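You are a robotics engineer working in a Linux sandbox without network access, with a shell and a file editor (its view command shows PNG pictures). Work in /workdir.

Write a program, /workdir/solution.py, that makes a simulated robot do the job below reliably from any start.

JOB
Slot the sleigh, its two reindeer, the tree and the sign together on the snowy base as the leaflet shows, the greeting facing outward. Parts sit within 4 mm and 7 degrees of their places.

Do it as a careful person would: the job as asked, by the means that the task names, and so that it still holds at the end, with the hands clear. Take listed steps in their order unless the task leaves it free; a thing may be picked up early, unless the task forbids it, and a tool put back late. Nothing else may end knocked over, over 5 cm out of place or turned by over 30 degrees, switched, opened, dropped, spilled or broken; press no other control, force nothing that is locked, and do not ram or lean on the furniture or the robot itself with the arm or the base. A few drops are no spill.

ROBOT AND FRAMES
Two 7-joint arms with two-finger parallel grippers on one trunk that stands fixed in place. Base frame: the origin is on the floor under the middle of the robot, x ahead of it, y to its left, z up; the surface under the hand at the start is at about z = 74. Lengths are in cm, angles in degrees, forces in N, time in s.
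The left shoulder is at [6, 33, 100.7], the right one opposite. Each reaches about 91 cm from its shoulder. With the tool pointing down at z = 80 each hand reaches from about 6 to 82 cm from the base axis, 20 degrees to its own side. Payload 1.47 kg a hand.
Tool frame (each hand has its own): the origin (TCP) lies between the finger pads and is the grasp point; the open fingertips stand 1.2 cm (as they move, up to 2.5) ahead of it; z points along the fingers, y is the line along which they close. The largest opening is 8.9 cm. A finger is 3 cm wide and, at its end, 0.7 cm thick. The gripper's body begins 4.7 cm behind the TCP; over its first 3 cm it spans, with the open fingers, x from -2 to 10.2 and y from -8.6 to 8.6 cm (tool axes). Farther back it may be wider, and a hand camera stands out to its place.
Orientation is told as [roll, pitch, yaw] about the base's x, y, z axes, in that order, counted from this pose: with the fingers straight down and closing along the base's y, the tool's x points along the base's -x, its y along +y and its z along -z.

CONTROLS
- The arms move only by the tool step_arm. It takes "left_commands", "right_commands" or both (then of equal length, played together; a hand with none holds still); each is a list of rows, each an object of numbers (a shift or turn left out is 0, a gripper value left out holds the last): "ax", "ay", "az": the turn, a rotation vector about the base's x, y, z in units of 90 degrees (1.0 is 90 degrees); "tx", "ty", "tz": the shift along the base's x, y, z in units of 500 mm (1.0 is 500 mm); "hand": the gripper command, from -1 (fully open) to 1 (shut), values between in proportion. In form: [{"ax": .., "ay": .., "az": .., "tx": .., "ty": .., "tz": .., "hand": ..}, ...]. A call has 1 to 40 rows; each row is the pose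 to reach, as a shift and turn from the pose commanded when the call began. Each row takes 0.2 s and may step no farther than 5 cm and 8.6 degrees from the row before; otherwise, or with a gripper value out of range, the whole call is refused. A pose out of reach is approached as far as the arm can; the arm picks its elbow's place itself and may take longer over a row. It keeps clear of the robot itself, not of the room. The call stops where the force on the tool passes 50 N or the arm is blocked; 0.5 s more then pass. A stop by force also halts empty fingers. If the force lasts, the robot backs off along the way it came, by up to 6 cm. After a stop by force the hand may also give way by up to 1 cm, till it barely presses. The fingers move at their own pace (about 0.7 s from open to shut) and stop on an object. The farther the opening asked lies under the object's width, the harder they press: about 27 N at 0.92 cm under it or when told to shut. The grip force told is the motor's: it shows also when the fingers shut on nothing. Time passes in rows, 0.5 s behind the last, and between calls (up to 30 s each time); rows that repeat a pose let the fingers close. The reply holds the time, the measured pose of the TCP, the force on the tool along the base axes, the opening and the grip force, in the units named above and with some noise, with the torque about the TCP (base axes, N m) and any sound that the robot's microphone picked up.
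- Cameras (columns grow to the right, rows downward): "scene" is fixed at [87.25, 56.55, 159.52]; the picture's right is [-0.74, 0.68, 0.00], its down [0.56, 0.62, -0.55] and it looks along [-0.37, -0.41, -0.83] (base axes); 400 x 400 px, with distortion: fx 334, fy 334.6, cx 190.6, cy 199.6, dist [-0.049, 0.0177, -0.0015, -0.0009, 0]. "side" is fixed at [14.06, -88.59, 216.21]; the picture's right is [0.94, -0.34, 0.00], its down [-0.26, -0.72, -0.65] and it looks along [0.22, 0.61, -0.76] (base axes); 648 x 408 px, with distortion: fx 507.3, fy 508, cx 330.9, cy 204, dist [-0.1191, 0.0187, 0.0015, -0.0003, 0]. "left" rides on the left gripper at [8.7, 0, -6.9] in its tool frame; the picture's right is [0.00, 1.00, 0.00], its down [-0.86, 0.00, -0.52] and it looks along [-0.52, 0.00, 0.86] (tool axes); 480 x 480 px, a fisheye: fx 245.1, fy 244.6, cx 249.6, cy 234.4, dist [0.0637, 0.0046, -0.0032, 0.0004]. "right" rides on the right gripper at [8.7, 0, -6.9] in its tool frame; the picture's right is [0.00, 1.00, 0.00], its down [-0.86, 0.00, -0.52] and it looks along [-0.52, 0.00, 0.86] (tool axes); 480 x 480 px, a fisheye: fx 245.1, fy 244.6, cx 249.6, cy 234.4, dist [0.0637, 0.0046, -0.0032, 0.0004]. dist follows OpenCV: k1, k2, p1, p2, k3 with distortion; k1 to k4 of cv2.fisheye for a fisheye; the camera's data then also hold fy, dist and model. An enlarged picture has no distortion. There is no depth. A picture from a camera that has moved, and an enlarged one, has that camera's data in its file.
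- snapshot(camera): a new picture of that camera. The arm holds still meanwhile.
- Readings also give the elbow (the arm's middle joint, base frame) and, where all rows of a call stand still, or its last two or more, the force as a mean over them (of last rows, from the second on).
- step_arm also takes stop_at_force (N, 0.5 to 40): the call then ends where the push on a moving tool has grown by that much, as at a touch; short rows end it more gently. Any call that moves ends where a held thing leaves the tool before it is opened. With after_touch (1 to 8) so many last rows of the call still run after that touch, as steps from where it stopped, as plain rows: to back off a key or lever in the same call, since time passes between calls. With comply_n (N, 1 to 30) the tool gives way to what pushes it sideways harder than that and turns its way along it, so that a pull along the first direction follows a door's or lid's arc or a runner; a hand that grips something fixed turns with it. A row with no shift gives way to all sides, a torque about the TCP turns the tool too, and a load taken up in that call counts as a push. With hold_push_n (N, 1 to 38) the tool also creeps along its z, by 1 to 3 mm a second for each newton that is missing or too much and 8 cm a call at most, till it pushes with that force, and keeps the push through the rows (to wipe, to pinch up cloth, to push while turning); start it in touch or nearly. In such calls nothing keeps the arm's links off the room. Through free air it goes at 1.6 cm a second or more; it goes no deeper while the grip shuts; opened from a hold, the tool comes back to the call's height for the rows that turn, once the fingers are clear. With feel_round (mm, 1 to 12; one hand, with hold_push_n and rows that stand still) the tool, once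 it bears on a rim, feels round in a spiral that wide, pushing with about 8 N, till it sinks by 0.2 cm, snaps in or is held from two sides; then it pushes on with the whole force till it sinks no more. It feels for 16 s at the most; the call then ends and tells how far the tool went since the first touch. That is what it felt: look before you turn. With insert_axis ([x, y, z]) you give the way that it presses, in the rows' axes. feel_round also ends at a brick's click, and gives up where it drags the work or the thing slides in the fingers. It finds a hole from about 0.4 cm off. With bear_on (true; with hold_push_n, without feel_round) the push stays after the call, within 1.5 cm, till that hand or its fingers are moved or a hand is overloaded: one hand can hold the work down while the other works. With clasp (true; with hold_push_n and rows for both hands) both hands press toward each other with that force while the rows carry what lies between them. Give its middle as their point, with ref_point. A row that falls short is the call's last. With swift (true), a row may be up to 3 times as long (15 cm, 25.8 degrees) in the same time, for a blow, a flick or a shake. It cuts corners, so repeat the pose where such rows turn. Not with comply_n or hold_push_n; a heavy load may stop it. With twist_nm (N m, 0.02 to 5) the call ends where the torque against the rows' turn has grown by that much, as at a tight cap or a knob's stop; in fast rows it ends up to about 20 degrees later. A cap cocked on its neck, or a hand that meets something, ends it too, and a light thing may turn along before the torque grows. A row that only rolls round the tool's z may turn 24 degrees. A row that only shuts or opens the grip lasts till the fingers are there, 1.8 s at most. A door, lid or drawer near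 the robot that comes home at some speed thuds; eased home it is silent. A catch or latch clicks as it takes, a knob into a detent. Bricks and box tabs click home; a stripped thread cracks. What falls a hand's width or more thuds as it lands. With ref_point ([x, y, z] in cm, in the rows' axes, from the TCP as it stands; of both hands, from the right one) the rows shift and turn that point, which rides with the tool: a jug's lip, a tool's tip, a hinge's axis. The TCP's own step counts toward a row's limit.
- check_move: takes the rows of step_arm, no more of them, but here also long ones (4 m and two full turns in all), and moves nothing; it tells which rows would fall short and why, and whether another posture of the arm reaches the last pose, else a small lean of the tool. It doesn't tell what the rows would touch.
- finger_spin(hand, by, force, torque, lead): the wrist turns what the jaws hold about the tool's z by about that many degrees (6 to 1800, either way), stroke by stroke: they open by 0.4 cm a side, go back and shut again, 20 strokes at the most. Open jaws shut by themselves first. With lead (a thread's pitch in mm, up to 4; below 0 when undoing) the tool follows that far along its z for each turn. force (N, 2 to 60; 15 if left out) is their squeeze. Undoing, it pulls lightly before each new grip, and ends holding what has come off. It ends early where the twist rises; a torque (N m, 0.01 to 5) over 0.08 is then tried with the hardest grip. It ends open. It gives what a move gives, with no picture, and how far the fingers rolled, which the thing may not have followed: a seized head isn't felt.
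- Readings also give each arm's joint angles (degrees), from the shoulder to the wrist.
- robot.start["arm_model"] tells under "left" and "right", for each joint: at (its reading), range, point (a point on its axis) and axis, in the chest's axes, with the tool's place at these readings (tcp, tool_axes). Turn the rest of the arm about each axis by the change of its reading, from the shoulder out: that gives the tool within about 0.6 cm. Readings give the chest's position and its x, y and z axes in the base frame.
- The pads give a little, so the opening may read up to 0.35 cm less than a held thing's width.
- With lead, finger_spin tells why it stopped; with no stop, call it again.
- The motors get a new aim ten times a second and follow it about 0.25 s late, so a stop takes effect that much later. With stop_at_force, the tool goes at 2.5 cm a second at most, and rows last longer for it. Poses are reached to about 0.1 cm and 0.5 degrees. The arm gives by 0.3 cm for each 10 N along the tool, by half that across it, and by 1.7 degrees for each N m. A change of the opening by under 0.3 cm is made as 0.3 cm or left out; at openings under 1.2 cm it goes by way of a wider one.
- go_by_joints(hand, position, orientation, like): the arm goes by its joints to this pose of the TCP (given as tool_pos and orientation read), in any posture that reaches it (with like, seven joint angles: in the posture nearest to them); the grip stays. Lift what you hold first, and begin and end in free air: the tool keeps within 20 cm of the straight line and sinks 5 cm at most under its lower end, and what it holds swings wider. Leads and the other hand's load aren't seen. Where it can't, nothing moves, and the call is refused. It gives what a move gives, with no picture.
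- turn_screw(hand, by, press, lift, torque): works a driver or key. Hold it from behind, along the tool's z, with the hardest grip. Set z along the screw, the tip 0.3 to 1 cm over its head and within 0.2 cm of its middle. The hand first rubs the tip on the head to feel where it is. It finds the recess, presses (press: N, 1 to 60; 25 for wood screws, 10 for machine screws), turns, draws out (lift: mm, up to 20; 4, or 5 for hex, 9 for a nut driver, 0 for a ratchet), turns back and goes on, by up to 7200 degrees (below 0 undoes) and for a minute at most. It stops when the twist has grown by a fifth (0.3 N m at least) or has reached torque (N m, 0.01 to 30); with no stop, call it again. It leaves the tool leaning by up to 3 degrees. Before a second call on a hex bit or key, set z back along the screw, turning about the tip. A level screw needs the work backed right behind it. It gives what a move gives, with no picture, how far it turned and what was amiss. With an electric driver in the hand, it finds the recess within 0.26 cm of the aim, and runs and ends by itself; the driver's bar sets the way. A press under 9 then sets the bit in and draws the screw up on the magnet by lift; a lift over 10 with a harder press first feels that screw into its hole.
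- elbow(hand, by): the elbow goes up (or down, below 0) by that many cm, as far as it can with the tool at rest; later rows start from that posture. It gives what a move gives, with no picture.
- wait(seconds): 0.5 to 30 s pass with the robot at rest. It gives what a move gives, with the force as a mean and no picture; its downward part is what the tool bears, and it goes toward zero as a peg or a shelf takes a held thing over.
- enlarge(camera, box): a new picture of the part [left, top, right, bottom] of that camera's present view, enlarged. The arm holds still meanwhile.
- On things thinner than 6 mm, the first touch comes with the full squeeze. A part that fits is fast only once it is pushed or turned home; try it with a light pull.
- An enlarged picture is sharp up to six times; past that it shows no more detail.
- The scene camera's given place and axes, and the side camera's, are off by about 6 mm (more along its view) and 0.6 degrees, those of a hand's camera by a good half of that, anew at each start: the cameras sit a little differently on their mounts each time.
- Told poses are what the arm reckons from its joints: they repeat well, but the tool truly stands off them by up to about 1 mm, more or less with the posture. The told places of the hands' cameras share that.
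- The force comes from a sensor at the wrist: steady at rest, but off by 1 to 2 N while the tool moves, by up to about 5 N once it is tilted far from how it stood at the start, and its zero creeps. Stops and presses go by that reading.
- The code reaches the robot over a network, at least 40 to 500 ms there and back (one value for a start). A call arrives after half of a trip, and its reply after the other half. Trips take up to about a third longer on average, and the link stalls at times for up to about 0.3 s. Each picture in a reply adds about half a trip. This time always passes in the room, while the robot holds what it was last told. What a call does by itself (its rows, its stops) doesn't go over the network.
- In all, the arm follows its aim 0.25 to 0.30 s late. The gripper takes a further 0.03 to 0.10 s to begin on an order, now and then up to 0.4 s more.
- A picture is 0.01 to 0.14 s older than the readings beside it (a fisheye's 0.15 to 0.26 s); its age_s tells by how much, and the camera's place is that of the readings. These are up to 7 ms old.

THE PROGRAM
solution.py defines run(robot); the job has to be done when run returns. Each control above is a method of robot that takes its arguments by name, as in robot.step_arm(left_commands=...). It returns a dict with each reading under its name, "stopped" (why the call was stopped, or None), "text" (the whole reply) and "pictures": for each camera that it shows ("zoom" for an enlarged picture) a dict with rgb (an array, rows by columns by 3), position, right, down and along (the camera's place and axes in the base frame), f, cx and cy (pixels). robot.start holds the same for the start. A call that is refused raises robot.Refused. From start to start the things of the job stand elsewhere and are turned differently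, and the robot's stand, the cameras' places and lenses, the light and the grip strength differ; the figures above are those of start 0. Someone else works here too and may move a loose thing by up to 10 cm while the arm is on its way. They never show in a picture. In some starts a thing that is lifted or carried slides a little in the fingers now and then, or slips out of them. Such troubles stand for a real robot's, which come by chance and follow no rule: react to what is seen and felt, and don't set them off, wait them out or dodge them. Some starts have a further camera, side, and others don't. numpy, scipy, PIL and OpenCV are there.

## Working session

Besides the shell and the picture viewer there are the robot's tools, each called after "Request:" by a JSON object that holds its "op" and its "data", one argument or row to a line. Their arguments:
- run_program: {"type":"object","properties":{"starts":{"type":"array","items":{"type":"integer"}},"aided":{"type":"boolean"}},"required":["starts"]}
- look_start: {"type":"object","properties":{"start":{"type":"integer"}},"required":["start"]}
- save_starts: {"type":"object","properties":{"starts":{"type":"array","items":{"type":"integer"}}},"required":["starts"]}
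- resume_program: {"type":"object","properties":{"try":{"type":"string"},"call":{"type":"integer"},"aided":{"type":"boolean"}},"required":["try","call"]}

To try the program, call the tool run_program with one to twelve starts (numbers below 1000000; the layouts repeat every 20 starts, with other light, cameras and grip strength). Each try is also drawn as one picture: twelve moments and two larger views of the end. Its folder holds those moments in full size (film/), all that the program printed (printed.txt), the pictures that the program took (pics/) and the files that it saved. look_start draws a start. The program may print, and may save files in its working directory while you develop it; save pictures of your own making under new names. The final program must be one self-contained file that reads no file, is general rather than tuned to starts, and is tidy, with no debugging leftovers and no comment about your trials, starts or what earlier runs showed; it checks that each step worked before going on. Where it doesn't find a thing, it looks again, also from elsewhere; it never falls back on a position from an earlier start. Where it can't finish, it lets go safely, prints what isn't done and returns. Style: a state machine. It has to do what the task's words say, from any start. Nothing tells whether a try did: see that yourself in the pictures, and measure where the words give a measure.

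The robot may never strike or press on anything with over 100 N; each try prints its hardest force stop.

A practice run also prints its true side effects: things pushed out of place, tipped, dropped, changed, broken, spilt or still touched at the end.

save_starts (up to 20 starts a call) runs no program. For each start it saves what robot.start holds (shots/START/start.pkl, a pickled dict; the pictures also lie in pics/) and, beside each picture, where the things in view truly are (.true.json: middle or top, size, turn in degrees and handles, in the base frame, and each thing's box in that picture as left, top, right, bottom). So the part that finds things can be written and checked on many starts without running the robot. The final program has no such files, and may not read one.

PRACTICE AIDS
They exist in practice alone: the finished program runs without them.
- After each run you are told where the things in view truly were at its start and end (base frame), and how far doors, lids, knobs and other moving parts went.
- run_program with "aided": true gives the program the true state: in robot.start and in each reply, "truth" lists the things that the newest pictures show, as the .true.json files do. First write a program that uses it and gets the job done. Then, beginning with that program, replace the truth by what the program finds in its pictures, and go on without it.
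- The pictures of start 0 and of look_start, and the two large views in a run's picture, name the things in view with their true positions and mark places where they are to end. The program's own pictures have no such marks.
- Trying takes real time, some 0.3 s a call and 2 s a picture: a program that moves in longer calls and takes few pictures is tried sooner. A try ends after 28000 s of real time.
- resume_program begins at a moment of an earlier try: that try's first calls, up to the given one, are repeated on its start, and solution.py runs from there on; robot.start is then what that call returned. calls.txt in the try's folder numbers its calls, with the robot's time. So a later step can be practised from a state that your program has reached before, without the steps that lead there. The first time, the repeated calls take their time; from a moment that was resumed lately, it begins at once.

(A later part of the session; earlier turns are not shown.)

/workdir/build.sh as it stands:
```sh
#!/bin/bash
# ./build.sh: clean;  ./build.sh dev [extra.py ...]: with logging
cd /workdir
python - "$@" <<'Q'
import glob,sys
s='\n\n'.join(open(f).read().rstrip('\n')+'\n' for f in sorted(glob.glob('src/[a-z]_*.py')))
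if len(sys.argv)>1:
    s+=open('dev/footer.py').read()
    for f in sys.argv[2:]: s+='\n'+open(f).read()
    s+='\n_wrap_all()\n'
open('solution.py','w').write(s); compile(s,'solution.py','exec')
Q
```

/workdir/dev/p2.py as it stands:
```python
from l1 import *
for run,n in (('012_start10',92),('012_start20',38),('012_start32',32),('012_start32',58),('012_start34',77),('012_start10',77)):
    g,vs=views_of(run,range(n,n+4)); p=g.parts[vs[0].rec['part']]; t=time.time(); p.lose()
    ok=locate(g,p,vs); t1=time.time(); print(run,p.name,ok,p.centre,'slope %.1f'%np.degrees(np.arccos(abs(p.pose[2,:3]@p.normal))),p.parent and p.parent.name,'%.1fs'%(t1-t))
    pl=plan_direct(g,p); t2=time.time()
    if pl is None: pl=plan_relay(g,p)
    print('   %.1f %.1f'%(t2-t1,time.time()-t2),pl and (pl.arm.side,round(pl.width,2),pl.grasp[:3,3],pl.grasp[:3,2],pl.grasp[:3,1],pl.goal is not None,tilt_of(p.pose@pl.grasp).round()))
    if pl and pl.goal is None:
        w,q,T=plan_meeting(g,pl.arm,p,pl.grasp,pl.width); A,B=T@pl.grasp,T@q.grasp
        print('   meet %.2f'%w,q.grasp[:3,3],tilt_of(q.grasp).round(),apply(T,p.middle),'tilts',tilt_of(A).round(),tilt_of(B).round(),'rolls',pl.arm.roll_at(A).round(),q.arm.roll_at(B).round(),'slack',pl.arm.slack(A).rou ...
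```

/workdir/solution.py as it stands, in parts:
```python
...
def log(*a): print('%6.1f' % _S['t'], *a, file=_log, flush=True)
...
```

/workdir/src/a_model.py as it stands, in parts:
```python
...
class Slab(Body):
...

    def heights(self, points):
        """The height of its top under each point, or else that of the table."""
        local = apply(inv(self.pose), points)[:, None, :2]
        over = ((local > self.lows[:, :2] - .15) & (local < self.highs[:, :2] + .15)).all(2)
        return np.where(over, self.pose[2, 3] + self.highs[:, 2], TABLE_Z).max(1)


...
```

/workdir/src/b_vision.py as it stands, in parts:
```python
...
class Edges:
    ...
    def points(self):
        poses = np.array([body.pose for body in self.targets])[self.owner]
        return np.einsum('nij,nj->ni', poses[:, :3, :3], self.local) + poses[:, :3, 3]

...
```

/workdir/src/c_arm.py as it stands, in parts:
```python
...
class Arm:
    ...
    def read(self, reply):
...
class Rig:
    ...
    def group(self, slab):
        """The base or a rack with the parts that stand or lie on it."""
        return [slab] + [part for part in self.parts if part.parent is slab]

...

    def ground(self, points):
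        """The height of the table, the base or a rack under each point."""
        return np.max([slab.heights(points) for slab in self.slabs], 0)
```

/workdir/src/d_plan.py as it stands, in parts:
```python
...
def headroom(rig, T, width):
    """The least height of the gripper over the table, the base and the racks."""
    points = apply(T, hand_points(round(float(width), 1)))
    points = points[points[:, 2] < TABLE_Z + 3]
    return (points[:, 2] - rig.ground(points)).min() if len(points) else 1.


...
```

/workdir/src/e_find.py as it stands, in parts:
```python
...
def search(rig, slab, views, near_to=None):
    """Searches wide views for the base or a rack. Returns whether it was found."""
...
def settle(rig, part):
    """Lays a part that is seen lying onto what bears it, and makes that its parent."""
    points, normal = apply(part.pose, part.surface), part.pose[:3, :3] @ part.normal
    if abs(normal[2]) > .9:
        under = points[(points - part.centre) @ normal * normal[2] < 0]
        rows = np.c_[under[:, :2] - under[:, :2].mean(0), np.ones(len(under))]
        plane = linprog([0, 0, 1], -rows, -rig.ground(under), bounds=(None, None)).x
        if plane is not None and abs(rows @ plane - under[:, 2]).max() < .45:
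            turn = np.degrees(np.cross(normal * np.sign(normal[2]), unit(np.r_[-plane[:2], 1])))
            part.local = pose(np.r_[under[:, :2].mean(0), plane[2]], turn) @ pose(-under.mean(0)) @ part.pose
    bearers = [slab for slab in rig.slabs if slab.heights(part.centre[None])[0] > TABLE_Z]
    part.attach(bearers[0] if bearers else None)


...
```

```bash
cd /workdir; export PYTHONDONTWRITEBYTECODE=1; python - <<'P'
p='src/a_model.py'; s=open(p).read()
s=s.replace('''    def heights(self, points):
        """The height of its top under each point, or else that of the table."""''','''    def heights(self, points, margin=0.):
        """The height of its top under each point or within the margin of it, or else that of the table."""''')
s=s.replace("self.lows[:, :2] - .15) & (local < self.highs[:, :2] + .15)","self.lows[:, :2] - margin) & (local < self.highs[:, :2] + margin)")
open(p,'w').write(s)
p='src/c_arm.py'; s=open(p).read()
s=s.replace("def ground(self, points):","def ground(self, points, margin=0.):").replace("slab.heights(points) for","slab.heights(points, margin) for")
open(p,'w').write(s)
p='src/d_plan.py'; s=open(p).read()
s=s.replace("(points[:, 2] - rig.ground(points))","(points[:, 2] - rig.ground(points, .15))")
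open(p,'w').write(s)
p='src/e_find.py'; s=open(p).read()
s=s.replace("-rig.ground(under)","-rig.ground(under, -.15)")
open(p,'w').write(s)
P
cd dev; python p2.py | sed -n 5,7p; cd ..; ./build.sh dev
```

```text
012_start32 bearer True [51.841 40.96  75.429] slope 0.0 left rack 2.9s
   0.1 1.5 None
012_start32 leg True [ 59.505 -21.875  76.082] slope 24.7 right rack 3.1s
```

Request:
{"op": "run_program", "data": {
  "starts": [0,27],
  "aided": true
}}

```text
start 0: the program ran to its end; ended at 902 s after 447 calls; force stops 0; side effects: none; picture: runs/016_start0/film.png
truly, at the start (base frame, cm): snowy base middle [53.9, 12.2, 74.8], turned -1.0 degrees; sleigh wall middle [62.7, 43.4, 80.5], turned -96.0 degrees; seat bearer middle [45.7, 50.3, 76.5], turned -96.0 degrees; sleigh wall middle [67.1, 43.0, 80.5], turned -96.0 degrees; seat bearer middle [44.7, 40.4, 76.5], turned -96.0 degrees; sleigh backrest middle [54.4, 49.5, 78.1], turned -96.0 degrees; sleigh dashboard middle [53.4, 39.5, 77.3], turned -96.0 degrees; sleigh seat middle [41.2, -14.6, 76.3], turned -104.0 degrees; short tree half middle [58.8, 49.0, 79.6], turned -96.0 degrees; tall tree half middle [57.8, 39.1, 80.3], turned -96.0 degrees; tree star middle [48.9, 38.2, 77.2], turned -96.0 degrees; greeting sign middle [50.0, 48.9, 76.8], turned -96.0 degrees; reindeer body middle [57.5, -15.0, 77.9], turned -104.0 degrees; reindeer leg piece middle [49.7, -9.6, 78.2], turned -104.0 degrees; reindeer leg piece middle [48.0, -16.4, 78.2], turned -104.0 degrees; antler piece middle [53.0, -14.5, 77.6], turned -104.0 degrees
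truly, at the end (base frame, cm): snowy base middle [45.8, 5.2, 74.8], turned -5.0 degrees; sleigh wall middle [44.1, 7.8, 79.9], turned -5.0 degrees; seat bearer middle [41.5, 5.6, 78.9], turned -95.0 degrees; sleigh wall middle [43.6, 2.9, 79.9], turned -5.0 degrees; seat bearer middle [45.4, 5.2, 78.9], turned -95.0 degrees; sleigh backrest middle [38.5, 5.9, 82.1], turned -95.0 degrees; sleigh dashboard middle [48.2, 4.9, 80.6], turned -95.0 degrees; sleigh seat middle [43.4, 5.4, 79.8], turned -6.0 degrees; short tree half middle [30.9, 8.0, 79.0], turned 174.0 degrees; tall tree half middle [30.9, 8.0, 80.6], turned -96.0 degrees; tree star middle [30.9, 8.0, 85.3], turned 174.0 degrees; greeting sign middle [43.1, -0.3, 76.2], turned -5.0 degrees; reindeer body middle [58.7, 0.9, 81.0], turned -6.0 degrees; reindeer leg piece middle [56.2, 1.2, 77.6], turned -95.0 degrees; reindeer leg piece middle [59.4, 0.8, 77.6], turned -95.0 degrees; antler piece middle [61.1, 0.6, 84.3], turned -95.0 degrees
All parts are in place.

start 27: the program ran to its end; ended at 1045 s after 443 calls; force stops 0; side effects: none; picture: runs/016_start27/film.png
truly, at the start (base frame, cm): snowy base middle [51.3, 0.7, 74.8], turned 17.0 degrees; sleigh wall middle [65.8, 30.0, 80.5], turned -99.0 degrees; seat bearer middle [49.2, 37.8, 76.5], turned -99.0 degrees; sleigh wall middle [70.2, 29.3, 80.5], turned -99.0 degrees; seat bearer middle [47.7, 27.9, 76.5], turned -99.0 degrees; sleigh backrest middle [57.9, 36.5, 78.1], turned -99.0 degrees; sleigh dashboard middle [56.4, 26.6, 77.3], turned -99.0 degrees; sleigh seat middle [51.6, -33.5, 76.3], turned -82.0 degrees; short tree half middle [62.3, 35.8, 79.6], turned -99.0 degrees; tall tree half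 middle [60.7, 25.9, 80.3], turned -99.0 degrees; tree star middle [51.7, 25.5, 77.2], turned -99.0 degrees; greeting sign middle [53.4, 36.1, 76.8], turned -99.0 degrees; reindeer body middle [66.8, -27.7, 77.9], turned -82.0 degrees; reindeer leg piece middle [57.6, -25.6, 78.2], turned -82.0 degrees; reindeer leg piece middle [58.6, -32.5, 78.2], turned -82.0 degrees; antler piece middle [62.6, -28.9, 77.6], turned -82.0 degrees
truly, at the end (base frame, cm): snowy base middle [47.9, -1.3, 74.8], turned 17.0 degrees; sleigh wall middle [45.2, 0.5, 79.9], turned 18.0 degrees; seat bearer middle [43.7, -2.6, 78.9], turned -73.0 degrees; sleigh wall middle [46.7, -4.3, 79.9], turned 18.0 degrees; seat bearer middle [47.5, -1.4, 78.9], turned -73.0 degrees; sleigh backrest middle [40.8, -3.5, 82.1], turned -72.0 degrees; sleigh dashboard middle [50.2, -0.6, 80.6], turned -73.0 degrees; sleigh seat middle [45.6, -2.1, 79.8], turned 18.0 degrees; short tree half middle [33.0, -4.6, 79.0], turned -163.0 degrees; tall tree half middle [33.0, -4.5, 80.6], turned -73.0 degrees; tree star middle [33.0, -4.5, 85.3], turned -162.0 degrees; greeting sign middle [47.5, -7.4, 76.2], turned 17.0 degrees; reindeer body middle [61.5, -0.2, 81.1], turned 17.0 degrees; reindeer leg piece middle [59.0, -1.0, 77.6], turned -72.0 degrees; reindeer leg piece middle [62.1, 0.0, 77.6], turned -72.0 degrees; antler piece middle [63.8, 0.5, 84.3], turned -72.0 degrees
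All parts are in place.
```

```bash
cd /workdir/dev; export PYTHONDONTWRITEBYTECODE=1; cat > sum.py <<'P'
import sys,re,glob
AB=dict(APPROACH='a',GRIP='g',CARRY='c',AIM='m',INSERT='i',GAUGE='u',FEEL='F',RELEASE='r',CHECK='k',CHOOSE='')
verbose='-v' in sys.argv
for pat in [a for a in sys.argv[1:] if a!='-v']:
  for d in sorted(glob.glob(f'/workdir/runs/{pat}*')):
    out=[]; cur=None; L=open(d+'/log.txt').read().split('\n')
    for l in L:
        m=re.match(r"\s*([\d.]+) ([A-Z_]+) (None|\('([a-z ]+)', (\d+)\))",l)
        if m and m.group(2)!='TRUE':
            st=m.group(2)
            if st=='CHOOSE': continue
            key=m.group(5)
            if key!=cur or not out: out.append('\n  '*verbose+' | %s:'%((m.group(4) or '')[:5]+(key or ''))); cur=key
            out[-1]+=AB.get(st,' '+st.lower()+' ')
        elif 'TROUBLE' in l or 'CRASH' in l or 'REFUSED' in l: out[-1]+='<%s>'%l[7:60]
        elif 'fit fit_slip' in l:
            x=[float(v) for v in re.search(r'x \[([^\]]*)\]',l).group(1).split()]; sh=float(re.search(r'share ([\d.]+)',l).group(1))
            if verbose or max(abs(x[0]),abs(x[1]),abs(x[2])/8)>.25 or sh<.66: out[-1]+='(%.2f %.2f %.1f s%.2f)'%(*x,sh)
        elif 'fit sits_right' in l:
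            x=[float(v) for v in re.search(r'x \[([^\]]*)\]',l).group(1).split()]; sh=float(re.search(r'share ([\d.]+)',l).group(1))
            if verbose or max(map(abs,x[:3]))>.2 or max(map(abs,x[3:]))>3 or sh<.7: out[-1]+='[%s %s s%.2f]'%(re.search(r'\] ([a-z ]+) x',l).group(1)[:5],' '.join('%.2f'%v for v in x[:3])+' '+' '.join('%.1f'%v for v in x[3:]),sh)
        elif 'fit side_view' in l:
            sh=float(re.search(r'share ([\d.]+)',l).group(1))
            if sh<.6: out[-1]+='{side %.2f}'%sh
        elif ' plan ' in l: out[-1]+='{%s}'%' '.join(l.split()[2:6]+l.split()[-2:])
        elif ' found ' in l: out[-1]+='{%s}'%re.sub(r'up \[.*\] ','',' '.join(l.split()[2:]))
    s=''.join(out)
    if not verbose: s=re.sub(r' \| [a-z ]+\d+:agcmiurk(?= \|)','.',s)
    print(d.split('/')[-1],s,'\n')
P
python sum.py 016 -v | cut -c1-330
```

```text
016_start0 
   | : stretch  survey  calibrate  calibrate 
   | wall0:agc(0.09 0.04 -0.3 s0.97)m(-0.03 -0.01 0.1 s0.97)iu(-0.03 -0.04 -0.2 s0.97)rk[wall -0.00 0.02 0.01 -0.6 0.1 0.1 s0.97]
   | wall1: draw_base agc(0.07 0.03 -0.2 s0.93)m(-0.02 -0.01 0.1 s0.96)iu(-0.00 -0.04 0.0 s0.96)rk[wall -0.00 -0.01 -0.01 0.1 0.1 -0.1 s0.96]
   | beare2:agc(0.07 -0.03 -0.1 s0.96)m(-0.02 0.03 0.2 s0.98)iu(-0.04 -0.01 0.1 s0.97)rk[beare -0.00 -0.03 0.02 1.4 0.2 -0.1 s0.98]
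   | beare3:agc(-0.07 -0.10 -0.1 s0.96)m(0.04 0.04 0.0 s0.86)iu(0.02 -0.01 0.2 s0.68)rk[beare -0.00 -0.02 -0.01 1.2 0.2 0.3 s0.90]
   | seat4:agc(-0.01 0.01 1.3 s0.95)m(0.02 0.01 -0.9 s0.96)iu(0.01 0.02 -2.0 s0.95)rk[seat -0.05 0.02 0.02 0.9 -0.2 0.4 s0.94]
   | backr5:agc(0.02 -0.06 -0.3 s0.95)m(0.00 0.04 0.1 s0.95)iu(-0.06 0.08 0.1 s0.84)rk[backr -0.04 -0.01 -0.08 0.3 -0.2 0.1 s0.92]
   | dashb6:agc(-0.06 0.02 0.1 s0.99)m(0.02 0.01 -0.2 s0.94)iu(-0.03 -0.01 0.4 s0.78)rk[dashb -0.03 0.05 -0.03 2.8 -0.4 -0.5 s0.90]
   | leg7:agc(0.03 0.08 -1.8 s0.99)m(-0.09 0.00 1.4 s0.99)iu(-0.00 -0.00 -1.3 s0.95)(-0.09 -0.03 1.6 s0.96)rk[leg 0.01 -0.00 0.00 -0.1 -0.2 1.0 s0.99]
   | leg8:agc(-0.04 0.02 -0.4 s0.99)m(0.05 0.08 -0.9 s1.00)(0.05 0.08 -0.9 s1.00)iu(0.01 -0.08 -0.1 s1.00)(0.01 -0.08 -0.1 s1.00)Fiu(-0.03 0.12 0.3 s1.00)(-0.03 0.12 0.3 s1.00)rk[leg 0.03 0.01 -0.00 -0.1 -0.2 0.8 s0.99]
   | leg9:agc(-0.08 0.04 0.6 s0.98)m(-0.00 -0.03 -0.2 s0.96)iu(0.01 -0.01 -1.1 s0.95)Fiu(-0.05 0.09 0.8 s0.71)rk[leg -0.01 -0.00 -0.00 -0.3 0.0 0.7 s0.99]
   | leg10:agc(-0.06 0.06 0.1 s0.95)m(0.08 0.09 -1.8 s1.00)(0.08 0.09 -1.8 s1.00)iu(0.00 0.08 0.1 s1.00)(0.00 0.08 0.1 s1.00)rk[leg 0.01 0.02 -0.01 -0.2 -0.1 0.9 s0.99]
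   | body11:agc(-0.02 0.01 0.2 s0.98)m(0.07 -0.09 0.1 s0.99)iu(-0.03 0.01 0.1 s0.96)rk[body -0.02 -0.01 -0.00 -0.2 -0.5 -0.2 s0.97]
   | body12:agc(0.02 0.01 0.4 s0.98)m(-0.00 -0.05 -0.2 s0.98)iu(-0.03 0.01 0.0 s1.00)rk[body 0.02 -0.00 -0.01 -0.2 -0.4 -0.1 s0.98]
   | antle13:agc(-0.10 0.01 -0.1 s0.78)m(0.02 0.01 -0.0 s0.96)iu(-0.04 -0.03 -0.1 s0.98)rk[antle 0.01 -0.04 0.03 -0.1 -0.2 -0.0 s0.94]
   | antle14:agc(-0.06 0.07 -0.3 s0.79)m(-0.02 -0.08 -0.3 s0.87)iu(-0.02 -0.03 0.1 s0.93)rk[antle -0.05 -0.02 0.03 -0.1 -0.4 0.1 s0.95]
   | short15:agc(-0.06 0.02 0.4 s1.00)m(0.01 -0.02 -0.0 s0.98)iu(-0.02 -0.01 -0.2 s0.96)rk[short 0.02 -0.01 -0.00 -0.1 0.0 0.0 s0.97]
   | tall 16:agc(-0.01 -0.03 -0.1 s0.92)m(0.01 -0.02 -0.1 s0.90)iu(0.05 0.03 0.0 s0.88)Fiu(0.14 -0.03 -1.1 s0.93)Fiu(-0.02 -0.31 0.2 s0.95)rk[tall  0.00 -0.00 0.02 0.4 -0.0 -1.1 s0.93]
   | star17:agc(-0.03 0.01 0.2 s1.00)m(0.02 -0.00 0.1 s1.00)iu(0.00 -0.03 -0.0 s0.98)rk[star 0.00 -0.01 -0.02 -0.1 0.2 -0.3 s0.96]
   | sign18:agc(0.11 0.05 -0.1 s0.99)m(0.02 -0.05 -0.1 s0.63)(0.02 -0.05 -0.1 s0.63)iu(0.04 -0.02 -0.1 s0.55)(0.04 -0.02 -0.1 s0.55)rk[sign -0.01 -0.00 -0.01 0.2 -0.1 0.1 s0.99]
   | : inspect [wall 0.19 0.04 0.03 0.1 -0.1 -0.4 s0.82][wall 0.06 0.02 -0.01 0.3 -0.2 -0.2 s0.83][beare -0.17 0.11 0.11 -3.0 0.2 -2.7 s0.90][beare -0.04 0.11 0.13 -0.1 -1.4 -1.8 s0.82][seat 0.11 0.02 -0.03 0.4 -2.8 0.5 s0.81][backr -0.07 0.17 0.03 -0.3 0.1 -1.3 s0.87][dashb 0.01 0.13 0.16 1.9 -0.5 -1.2 s0.81][leg 0.08 0.07 0.14

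016_start27 
   | : stretch  survey  calibrate  calibrate 
   | wall0:agc(0.06 0.00 -0.0 s0.97)m(-0.02 -0.01 0.1 s0.97)iu(-0.01 0.06 0.0 s0.97)rk[wall -0.00 -0.00 -0.00 0.0 0.1 -0.0 s0.97]
   | wall1: draw_base agc(-0.02 0.03 -0.1 s0.98)m(0.04 -0.02 0.1 s0.95)iu(0.08 0.02 0.1 s0.90)Fiu(0.03 -0.21 0.4 s0.89)rk[wall 0.00 -0.00 -0.01 0.1 0.0 -0.0 s0.96]
   | beare2:agc(0.07 -0.07 -0.1 s0.99)m(0.01 0.00 0.1 s0.97)iu(0.02 0.01 -0.1 s0.90)rk[beare 0.01 -0.01 0.02 1.3 -0.1 -0.3 s0.98]
   | beare3:agc(0.03 -0.08 -0.2 s1.00)m(0.03 0.02 0.2 s0.97)iu(-0.01 -0.03 -0.1 s0.89)rk[beare -0.01 -0.00 0.00 1.3 -0.0 -0.2 s0.96]
   | seat4:agc(-0.05 0.01 0.9 s0.87)m(0.04 -0.05 -0.9 s0.94)iu(-0.07 0.11 -0.6 s0.92)rk[seat 0.01 -0.02 0.00 0.9 -0.5 0.8 s0.95]
   | backr5:agc(-0.02 -0.08 0.0 s0.98)m(0.02 0.04 -0.1 s0.97)iu(-0.00 -0.03 0.2 s0.80)rk[backr 0.00 -0.03 -0.05 0.3 0.1 0.3 s0.89]
   | dashb6:agc(-0.12 -0.00 0.1 s0.98)m(0.02 -0.02 -0.0 s0.95)iu(-0.02 -0.04 -0.1 s0.80)rk[dashb -0.03 0.03 0.02 2.7 -0.0 -0.2 s0.93]
   | leg7:agc(0.06 -0.04 -1.3 s0.98)m(0.05 -0.01 -0.1 s1.00)iu(0.02 0.10 0.1 s0.91)rk[leg 0.01 -0.01 0.01 -0.3 0.1 -0.4 s0.99]
   | leg8:agc(-0.01 -0.03 0.5 s0.99)m(0.11 0.00 -2.5 s1.00)iu(-0.08 0.18 1.7 s0.68)(-0.09 0.14 2.5 s0.68)rk[leg 0.01 -0.01 -0.01 -0.3 0.0 -0.1 s0.99]
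   | leg9:agc(0.07 0.05 -2.9 s0.97)m(-0.05 -0.04 2.2 s1.00)iu(-0.05 0.17 2.2 s0.97)rk[leg 0.01 -0.01 0.00 -0.1 0.2 -0.2 s0.99]
   | leg10:agc(-0.03 0.08 0.8 s0.92)m(0.10 0.02 -2.3 s0.95)iu(-0.08 0.02 2.1 s0.79)(-0.25 0.00 8.1 s0.56)rk[leg 0.00 0.00 -0.00 -0.2 0.2 -0.6 s0.99]
   | body11:agc(0.04 0.03 0.6 s0.98)m(0.03 -0.07 -0.1 s1.00)iu(-0.02 0.05 -0.2 s0.97)rk[body -0.00 -0.02 0.00 -0.1 -0.4 -0.2 s0.98]
   | body12:agc(0.03 0.02 0.8 s0.98)m(0.00 -0.04 -0.4 s0.97)iu(-0.02 -0.01 -0.0 s1.00)rk[body -0.02 -0.00 0.00 -0.2 -0.4 -0.0 s0.98]
   | antle13:agc(-0.03 0.01 0.4 s0.84)m(-0.01 -0.02 0.3 s0.91)iu(0.02 0.02 -0.1 s0.91)rk[antle 0.01 0.01 -0.03 -0.1 0.2 0.1 s0.96]
   | antle14:agc(-0.03 -0.02 0.2 s0.75)m(-0.01 -0.01 0.1 s0.93)iu(0.04 0.09 -0.2 s0.97)rk[antle -0.02 -0.03 -0.02 0.0 0.1 0.3 s0.96]
   | short15:agc(-0.06 0.03 -0.0 s0.85)m(0.07 -0.04 -0.1 s0.95)iu(-0.01 0.01 0.2 s0.90)rk[short -0.00 0.00 0.01 0.1 0.0 -0.2 s0.95]
   | tall 16:agc(-0.01 0.01 -0.1 s0.98)m(0.01 -0.03 0.1 s0.95)iu(-0.03 0.06 -0.1 s0.84)Fiu(-0.14 -0.31 2.3 s0.97)rk[tall  0.01 -0.00 0.04 0.2 0.2 -0.5 s0.92]
   | star17:agc(0.05 -0.01 0.0 s1.00)m(0.01 0.01 -0.1 s1.00)iu(0.01 0.01 0.2 s1.00)rk[star 0.00 -0.01 0.00 -0.2 -0.0 -0.0 s0.99]
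   | sign18:agc(0.03 -0.03 0.1 s0.99)m(0.06 -0.02 -0.0 s0.49)(0.06 -0.02 -0.0 s0.49)iu(0.00 -0.01 -0.1 s0.74)rk[sign 0.01 0.00 -0.01 -0.3 -0.1 -0.1 s0.99]
   | : inspect [wall -0.03 0.06 -0.02 0.1 -0.1 -0.2 s0.93][wall -0.03 0.05 -0.04 -0.0 -0.2 -0.1 s0.90][beare -0.07 -0.00 0.10 -1.8 -0.3 -0.7 s0.95][beare -0.06 0.01 0.03 2.5 -0.6 -0.1 s0.90][seat 0.02 -0.03 -0.01 0.9 -0.5 0.7 s0.87][backr -0.07 -0.01 -0.04 -0.1 0.1 -0.3 s0.90][dashb -0.07 0.03 0.00 1.4 0.2 -0.2 s0.89][leg -0.04 
```

View /workdir/runs/016_start27/film.png

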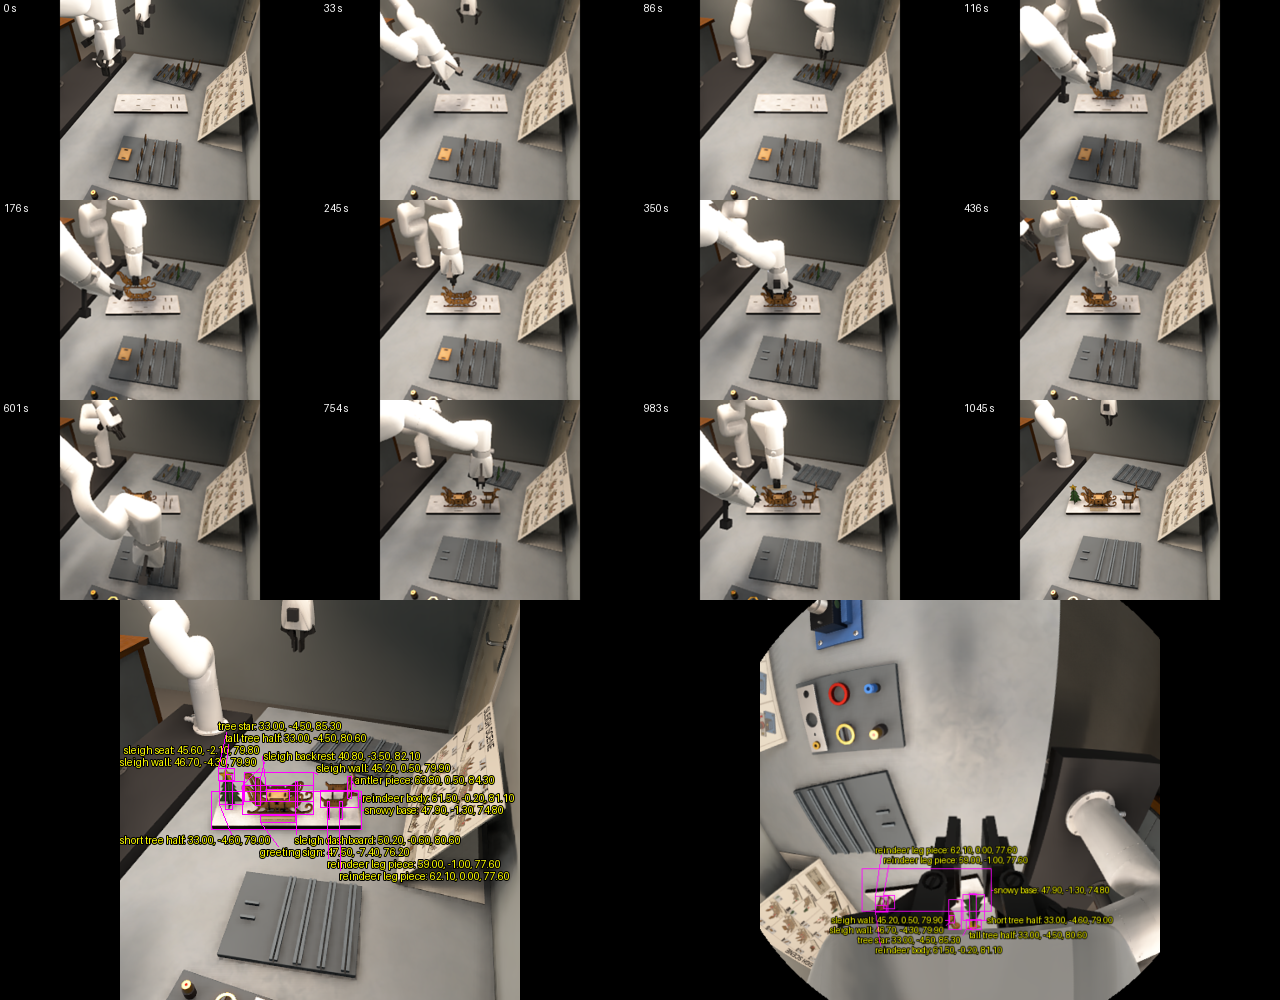

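```bash
cd /workdir/runs; awk '/AIM \(.tall/,/RELEASE/' 016_start0/log.txt | cut -c1-250; awk '/AIM \(.leg., 8/,/RELEASE/' 016_start0/log.txt | grep -v "side_view\|refit" | cut -c1-250
```

```text
 742.3 AIM ('tall tree', 16) #378
 744.6    left 5  [30.91  7.97 94.57] tilt 0 j [ 58 -22 -12 142  -5  60 -46] r-50 w 0.28 F [-0.3 -0.1  0.3] err [-0.4 -0.1 86.3] [ 0.1  0.1 -0.1] 
 744.6    fit refit [148] base x [-0.02 -0.02  0.05 -0.05] sp [0.01 0.01 0.02 0.05] share 0.95 634 sup [0.95 0.96 0.94 0.94]
 744.6    fit side_view [149] base x [ 0.04  0.06 -0.01  0.05 -0.39  0.36] sp [0.04 0.05 0.04 0.05 0.04 0.05] share 0.89 785 sup [0.92 0.82 0.91 0.85 0.91 0.89]
 744.6    fit fit_slip [149] tall tree x [ 0.01 -0.02 -0.09] sp [0.01 0.01 0.13] share 0.90 315 sup [0.86 0.98 0.87]
 744.6    fit aim [148] tall tree x [-0.02 -0.08  0.  ] sp [0.01 0.15 0.28] share 1.00 111 sup [1. 1. 1.]
 744.6    fit aim [148, 149] short tree x [ 0.   -0.02] sp [0.01 0.05] share 0.98 568 sup [0.99 0.97]
 744.6    TRUE tall tree [-0.  0. -0.] [30.9, 8.0, 89.2] -95.0 90 [84.2, 94.2] model 84.2 94.2
 744.6 INSERT ('tall tree', 16) #381
 750.4    left 33 {'stop_at_force': 6} [30.98  7.92 89.64] tilt 0 j [ 57 -17 -12 147  -5  50 -47] r-50 w 0.28 F [-0.5 -0.1  1.3] err [-0.1  0.6 36.8] [ 0.   0.2 -0. ] ['stopped in row 23 (left hand): FORCE; the commanded pose now lies on t']
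 750.4 GAUGE ('tall tree', 16) #382
 750.4    fit side_view [150] base x [ 0.06  0.1  -0.05  0.06 -0.41  0.37] sp [0.05 0.06 0.05 0.06 0.04 0.06] share 0.81 740 sup [0.82 0.78 0.85 0.78 0.82 0.78]
 750.4    fit fit_slip [150] tall tree x [0.05 0.03 0.04] sp [0.01 0.01 0.16] share 0.88 254 sup [0.82 0.98 0.81]
 750.4    TRUE tall tree [-0.1 -0.1 -0.1] [30.9, 8.0, 84.2] -95.0 90 [79.2, 89.3] model 79.3 89.3
 750.4 FEEL ('tall tree', 16) #383
 756.1    left 2 {'feel_round': 3} [30.95  7.64 86.7 ] tilt 1 j [ 57 -13 -12 148  -4  46 -47] r-49 w 0.28 F [-0.5  0.1  1.4] err [ 1.6 -0.2  7.1] [-0.4  1.  -0. ] ['the left tool went since the first touch: [-0.02, -0.18, -2.88]', 'stopped in row 2 (
 756.1 INSERT ('tall tree', 16) #384
 757.5    left 7 {'stop_at_force': 6} [30.94  7.75 86.66] tilt 0 j [ 57 -14 -12 149  -4  44 -47] r-50 w 0.28 F [-0.5  0.1  0.1] err [-0.3  0.5  6.7] [ 0.1 -0.1 -0. ] ['stopped in row 4 (left hand): FORCE; the commanded pose now lies on th']
 757.5 GAUGE ('tall tree', 16) #385
 757.5    fit side_view [151] base x [-0.09  0.05 -0.09  0.1  -0.5   0.29] sp [0.05 0.06 0.05 0.06 0.04 0.07] share 0.76 640 sup [0.77 0.76 0.81 0.77 0.76 0.75]
 757.5    fit fit_slip [151] tall tree x [ 0.14 -0.03 -1.05] sp [0.01 0.01 0.16] share 0.93 247 sup [0.91 0.97 0.9 ]
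 757.5    TRUE tall tree [-0.3 -0.1 -0. ] [30.9, 7.9, 81.3] -95.0 90 [76.2, 86.4] model 76.3 86.3
 757.5 FEEL ('tall tree', 16) #386
 775.5    left 2 {'feel_round': 3} [31.17  7.84 85.82] tilt 0 j [ 55 -12 -11 150  -3  42 -48] r-50 w 0.32 F [-2.6  0.   9. ] err [-0.3  2.  -1.4] [-0.3  0.6  0.9] ['the left tool went since the first touch: [0.14, 0.17, -0.21]']
 775.5 INSERT ('tall tree', 16) #387
 776.9    left 4 {'stop_at_force': 6} [31.08  7.97 85.83] tilt 1 j [ 55 -13 -11 150  -3  42 -50] r-52 w 0.32 F [-2.8 -2.2  4.4] err [ 0.6 -0.5 -1.3] [ 0.1  0.1 -0.8] 
 776.9 GAUGE ('tall tree', 16) #388
 776.9    fit side_view [152] base x [-0.13  0.07  0.1   0.01 -0.45  0.26] sp [0.05 0.07 0.05 0.07 0.04 0.07] share 0.75 619 sup [0.79 0.75 0.82 0.74 0.76 0.77]
 776.9    fit fit_slip [152] tall tree x [-0.02 -0.31  0.22] sp [0.01 0.01 0.17] share 0.95 238 sup [0.95 0.97 0.93]
 776.9    TRUE tall tree [-0.4 -0.1 -0.1] [31.0, 8.1, 80.7] -96.0 89 [75.6, 85.7] model 75.8 85.8
 776.9 RELEASE ('tall tree', 16) #389
 445.1 AIM ('leg', 8) #214
 448.0    right 9  [59.54  0.94 81.15] tilt 0 j [ 12  45  28  83 -23  57 -40] r-52 w 0.28 F [0. 0. 0.] err [-0.5  0.3 18.7] [ 0.1 -0.2  0. ] 
 448.0    fit fit_slip [83] leg x [ 0.05  0.08 -0.88] sp [0.1  0.04 2.7 ] share 1.00 25 sup [1. 1. 1.]
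 448.0    fit fit_slip [83] leg x [ 0.05  0.08 -0.88] sp [0.1  0.04 2.7 ] share 1.00 25 sup [1. 1. 1.]
 448.0    fit aim [82] leg x [-0.04 -0.01  0.01] sp [0.01 0.28 0.3 ] share 0.72 29 sup [0.71 0.79 0.7 ]
 448.0    TRUE leg [ 0.  0. -0.] [59.5, 0.9, 79.4] -95.0 90 [76.6, 82.3] model 76.6 82.3
 448.0 INSERT ('leg', 8) #217
 451.2    right 13 {'stop_at_force': 6} [59.51  0.93 79.95] tilt 0 j [ 12  46  27  84 -23  56 -40] r-52 w 0.28 F [ 0.4 -0.1 -0.2] err [-0.1 -0.2  6.6] [ 0.1 -0.2  0. ] ['stopped in row 11 (right hand): FORCE; the commanded pose now lies on ']
 451.2 GAUGE ('leg', 8) #218
 451.2    fit fit_slip [84] leg x [ 0.01 -0.08 -0.06] sp [0.13 0.12 3.41] share 1.00 18 sup [1. 1. 1.]
 451.2    fit fit_slip [84] leg x [ 0.01 -0.08 -0.06] sp [0.13 0.12 3.41] share 1.00 18 sup [1. 1. 1.]
 451.2    TRUE leg [-0.  0. -0.] [59.5, 0.9, 78.2] -95.0 90 [75.4, 81.1] model 75.4 81.1
 451.2 FEEL ('leg', 8) #219
 454.3    right 2 {'feel_round': 3} [59.46  0.8  79.31] tilt 0 j [ 12  46  27  84 -23  55 -39] r-52 w 0.28 F [0.2 0.5 0.3] err [ 1.  -0.7  0.2] [-0.   0.1 -0.6] ['the right tool went since the first touch: [-0.06, -0.16, -0.67]', 'stopped in row 2 (r
 454.3 INSERT ('leg', 8) #220
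 455.7    right 4 {'stop_at_force': 6} [59.47  0.8  79.31] tilt 0 j [ 12  46  27  84 -23  55 -40] r-52 w 0.28 F [ 0.2  0.2 -0.1] err [-0.2 -0.1  0.2] [ 0.1 -0.  -0.1] 
 455.7 GAUGE ('leg', 8) #221
 455.7    fit fit_slip [85] leg x [-0.03  0.12  0.34] sp [0.25 0.53 7.15] share 1.00 7 sup [1. 1. 1.]
 455.7    fit fit_slip [85] leg x [-0.03  0.12  0.34] sp [0.25 0.53 7.15] share 1.00 7 sup [1. 1. 1.]
 455.7    TRUE leg [-0.   0.1  0. ] [59.5, 0.8, 77.6] -95.0 90 [74.7, 80.5] model 74.7 80.4
 455.7 RELEASE ('leg', 8) #222
```

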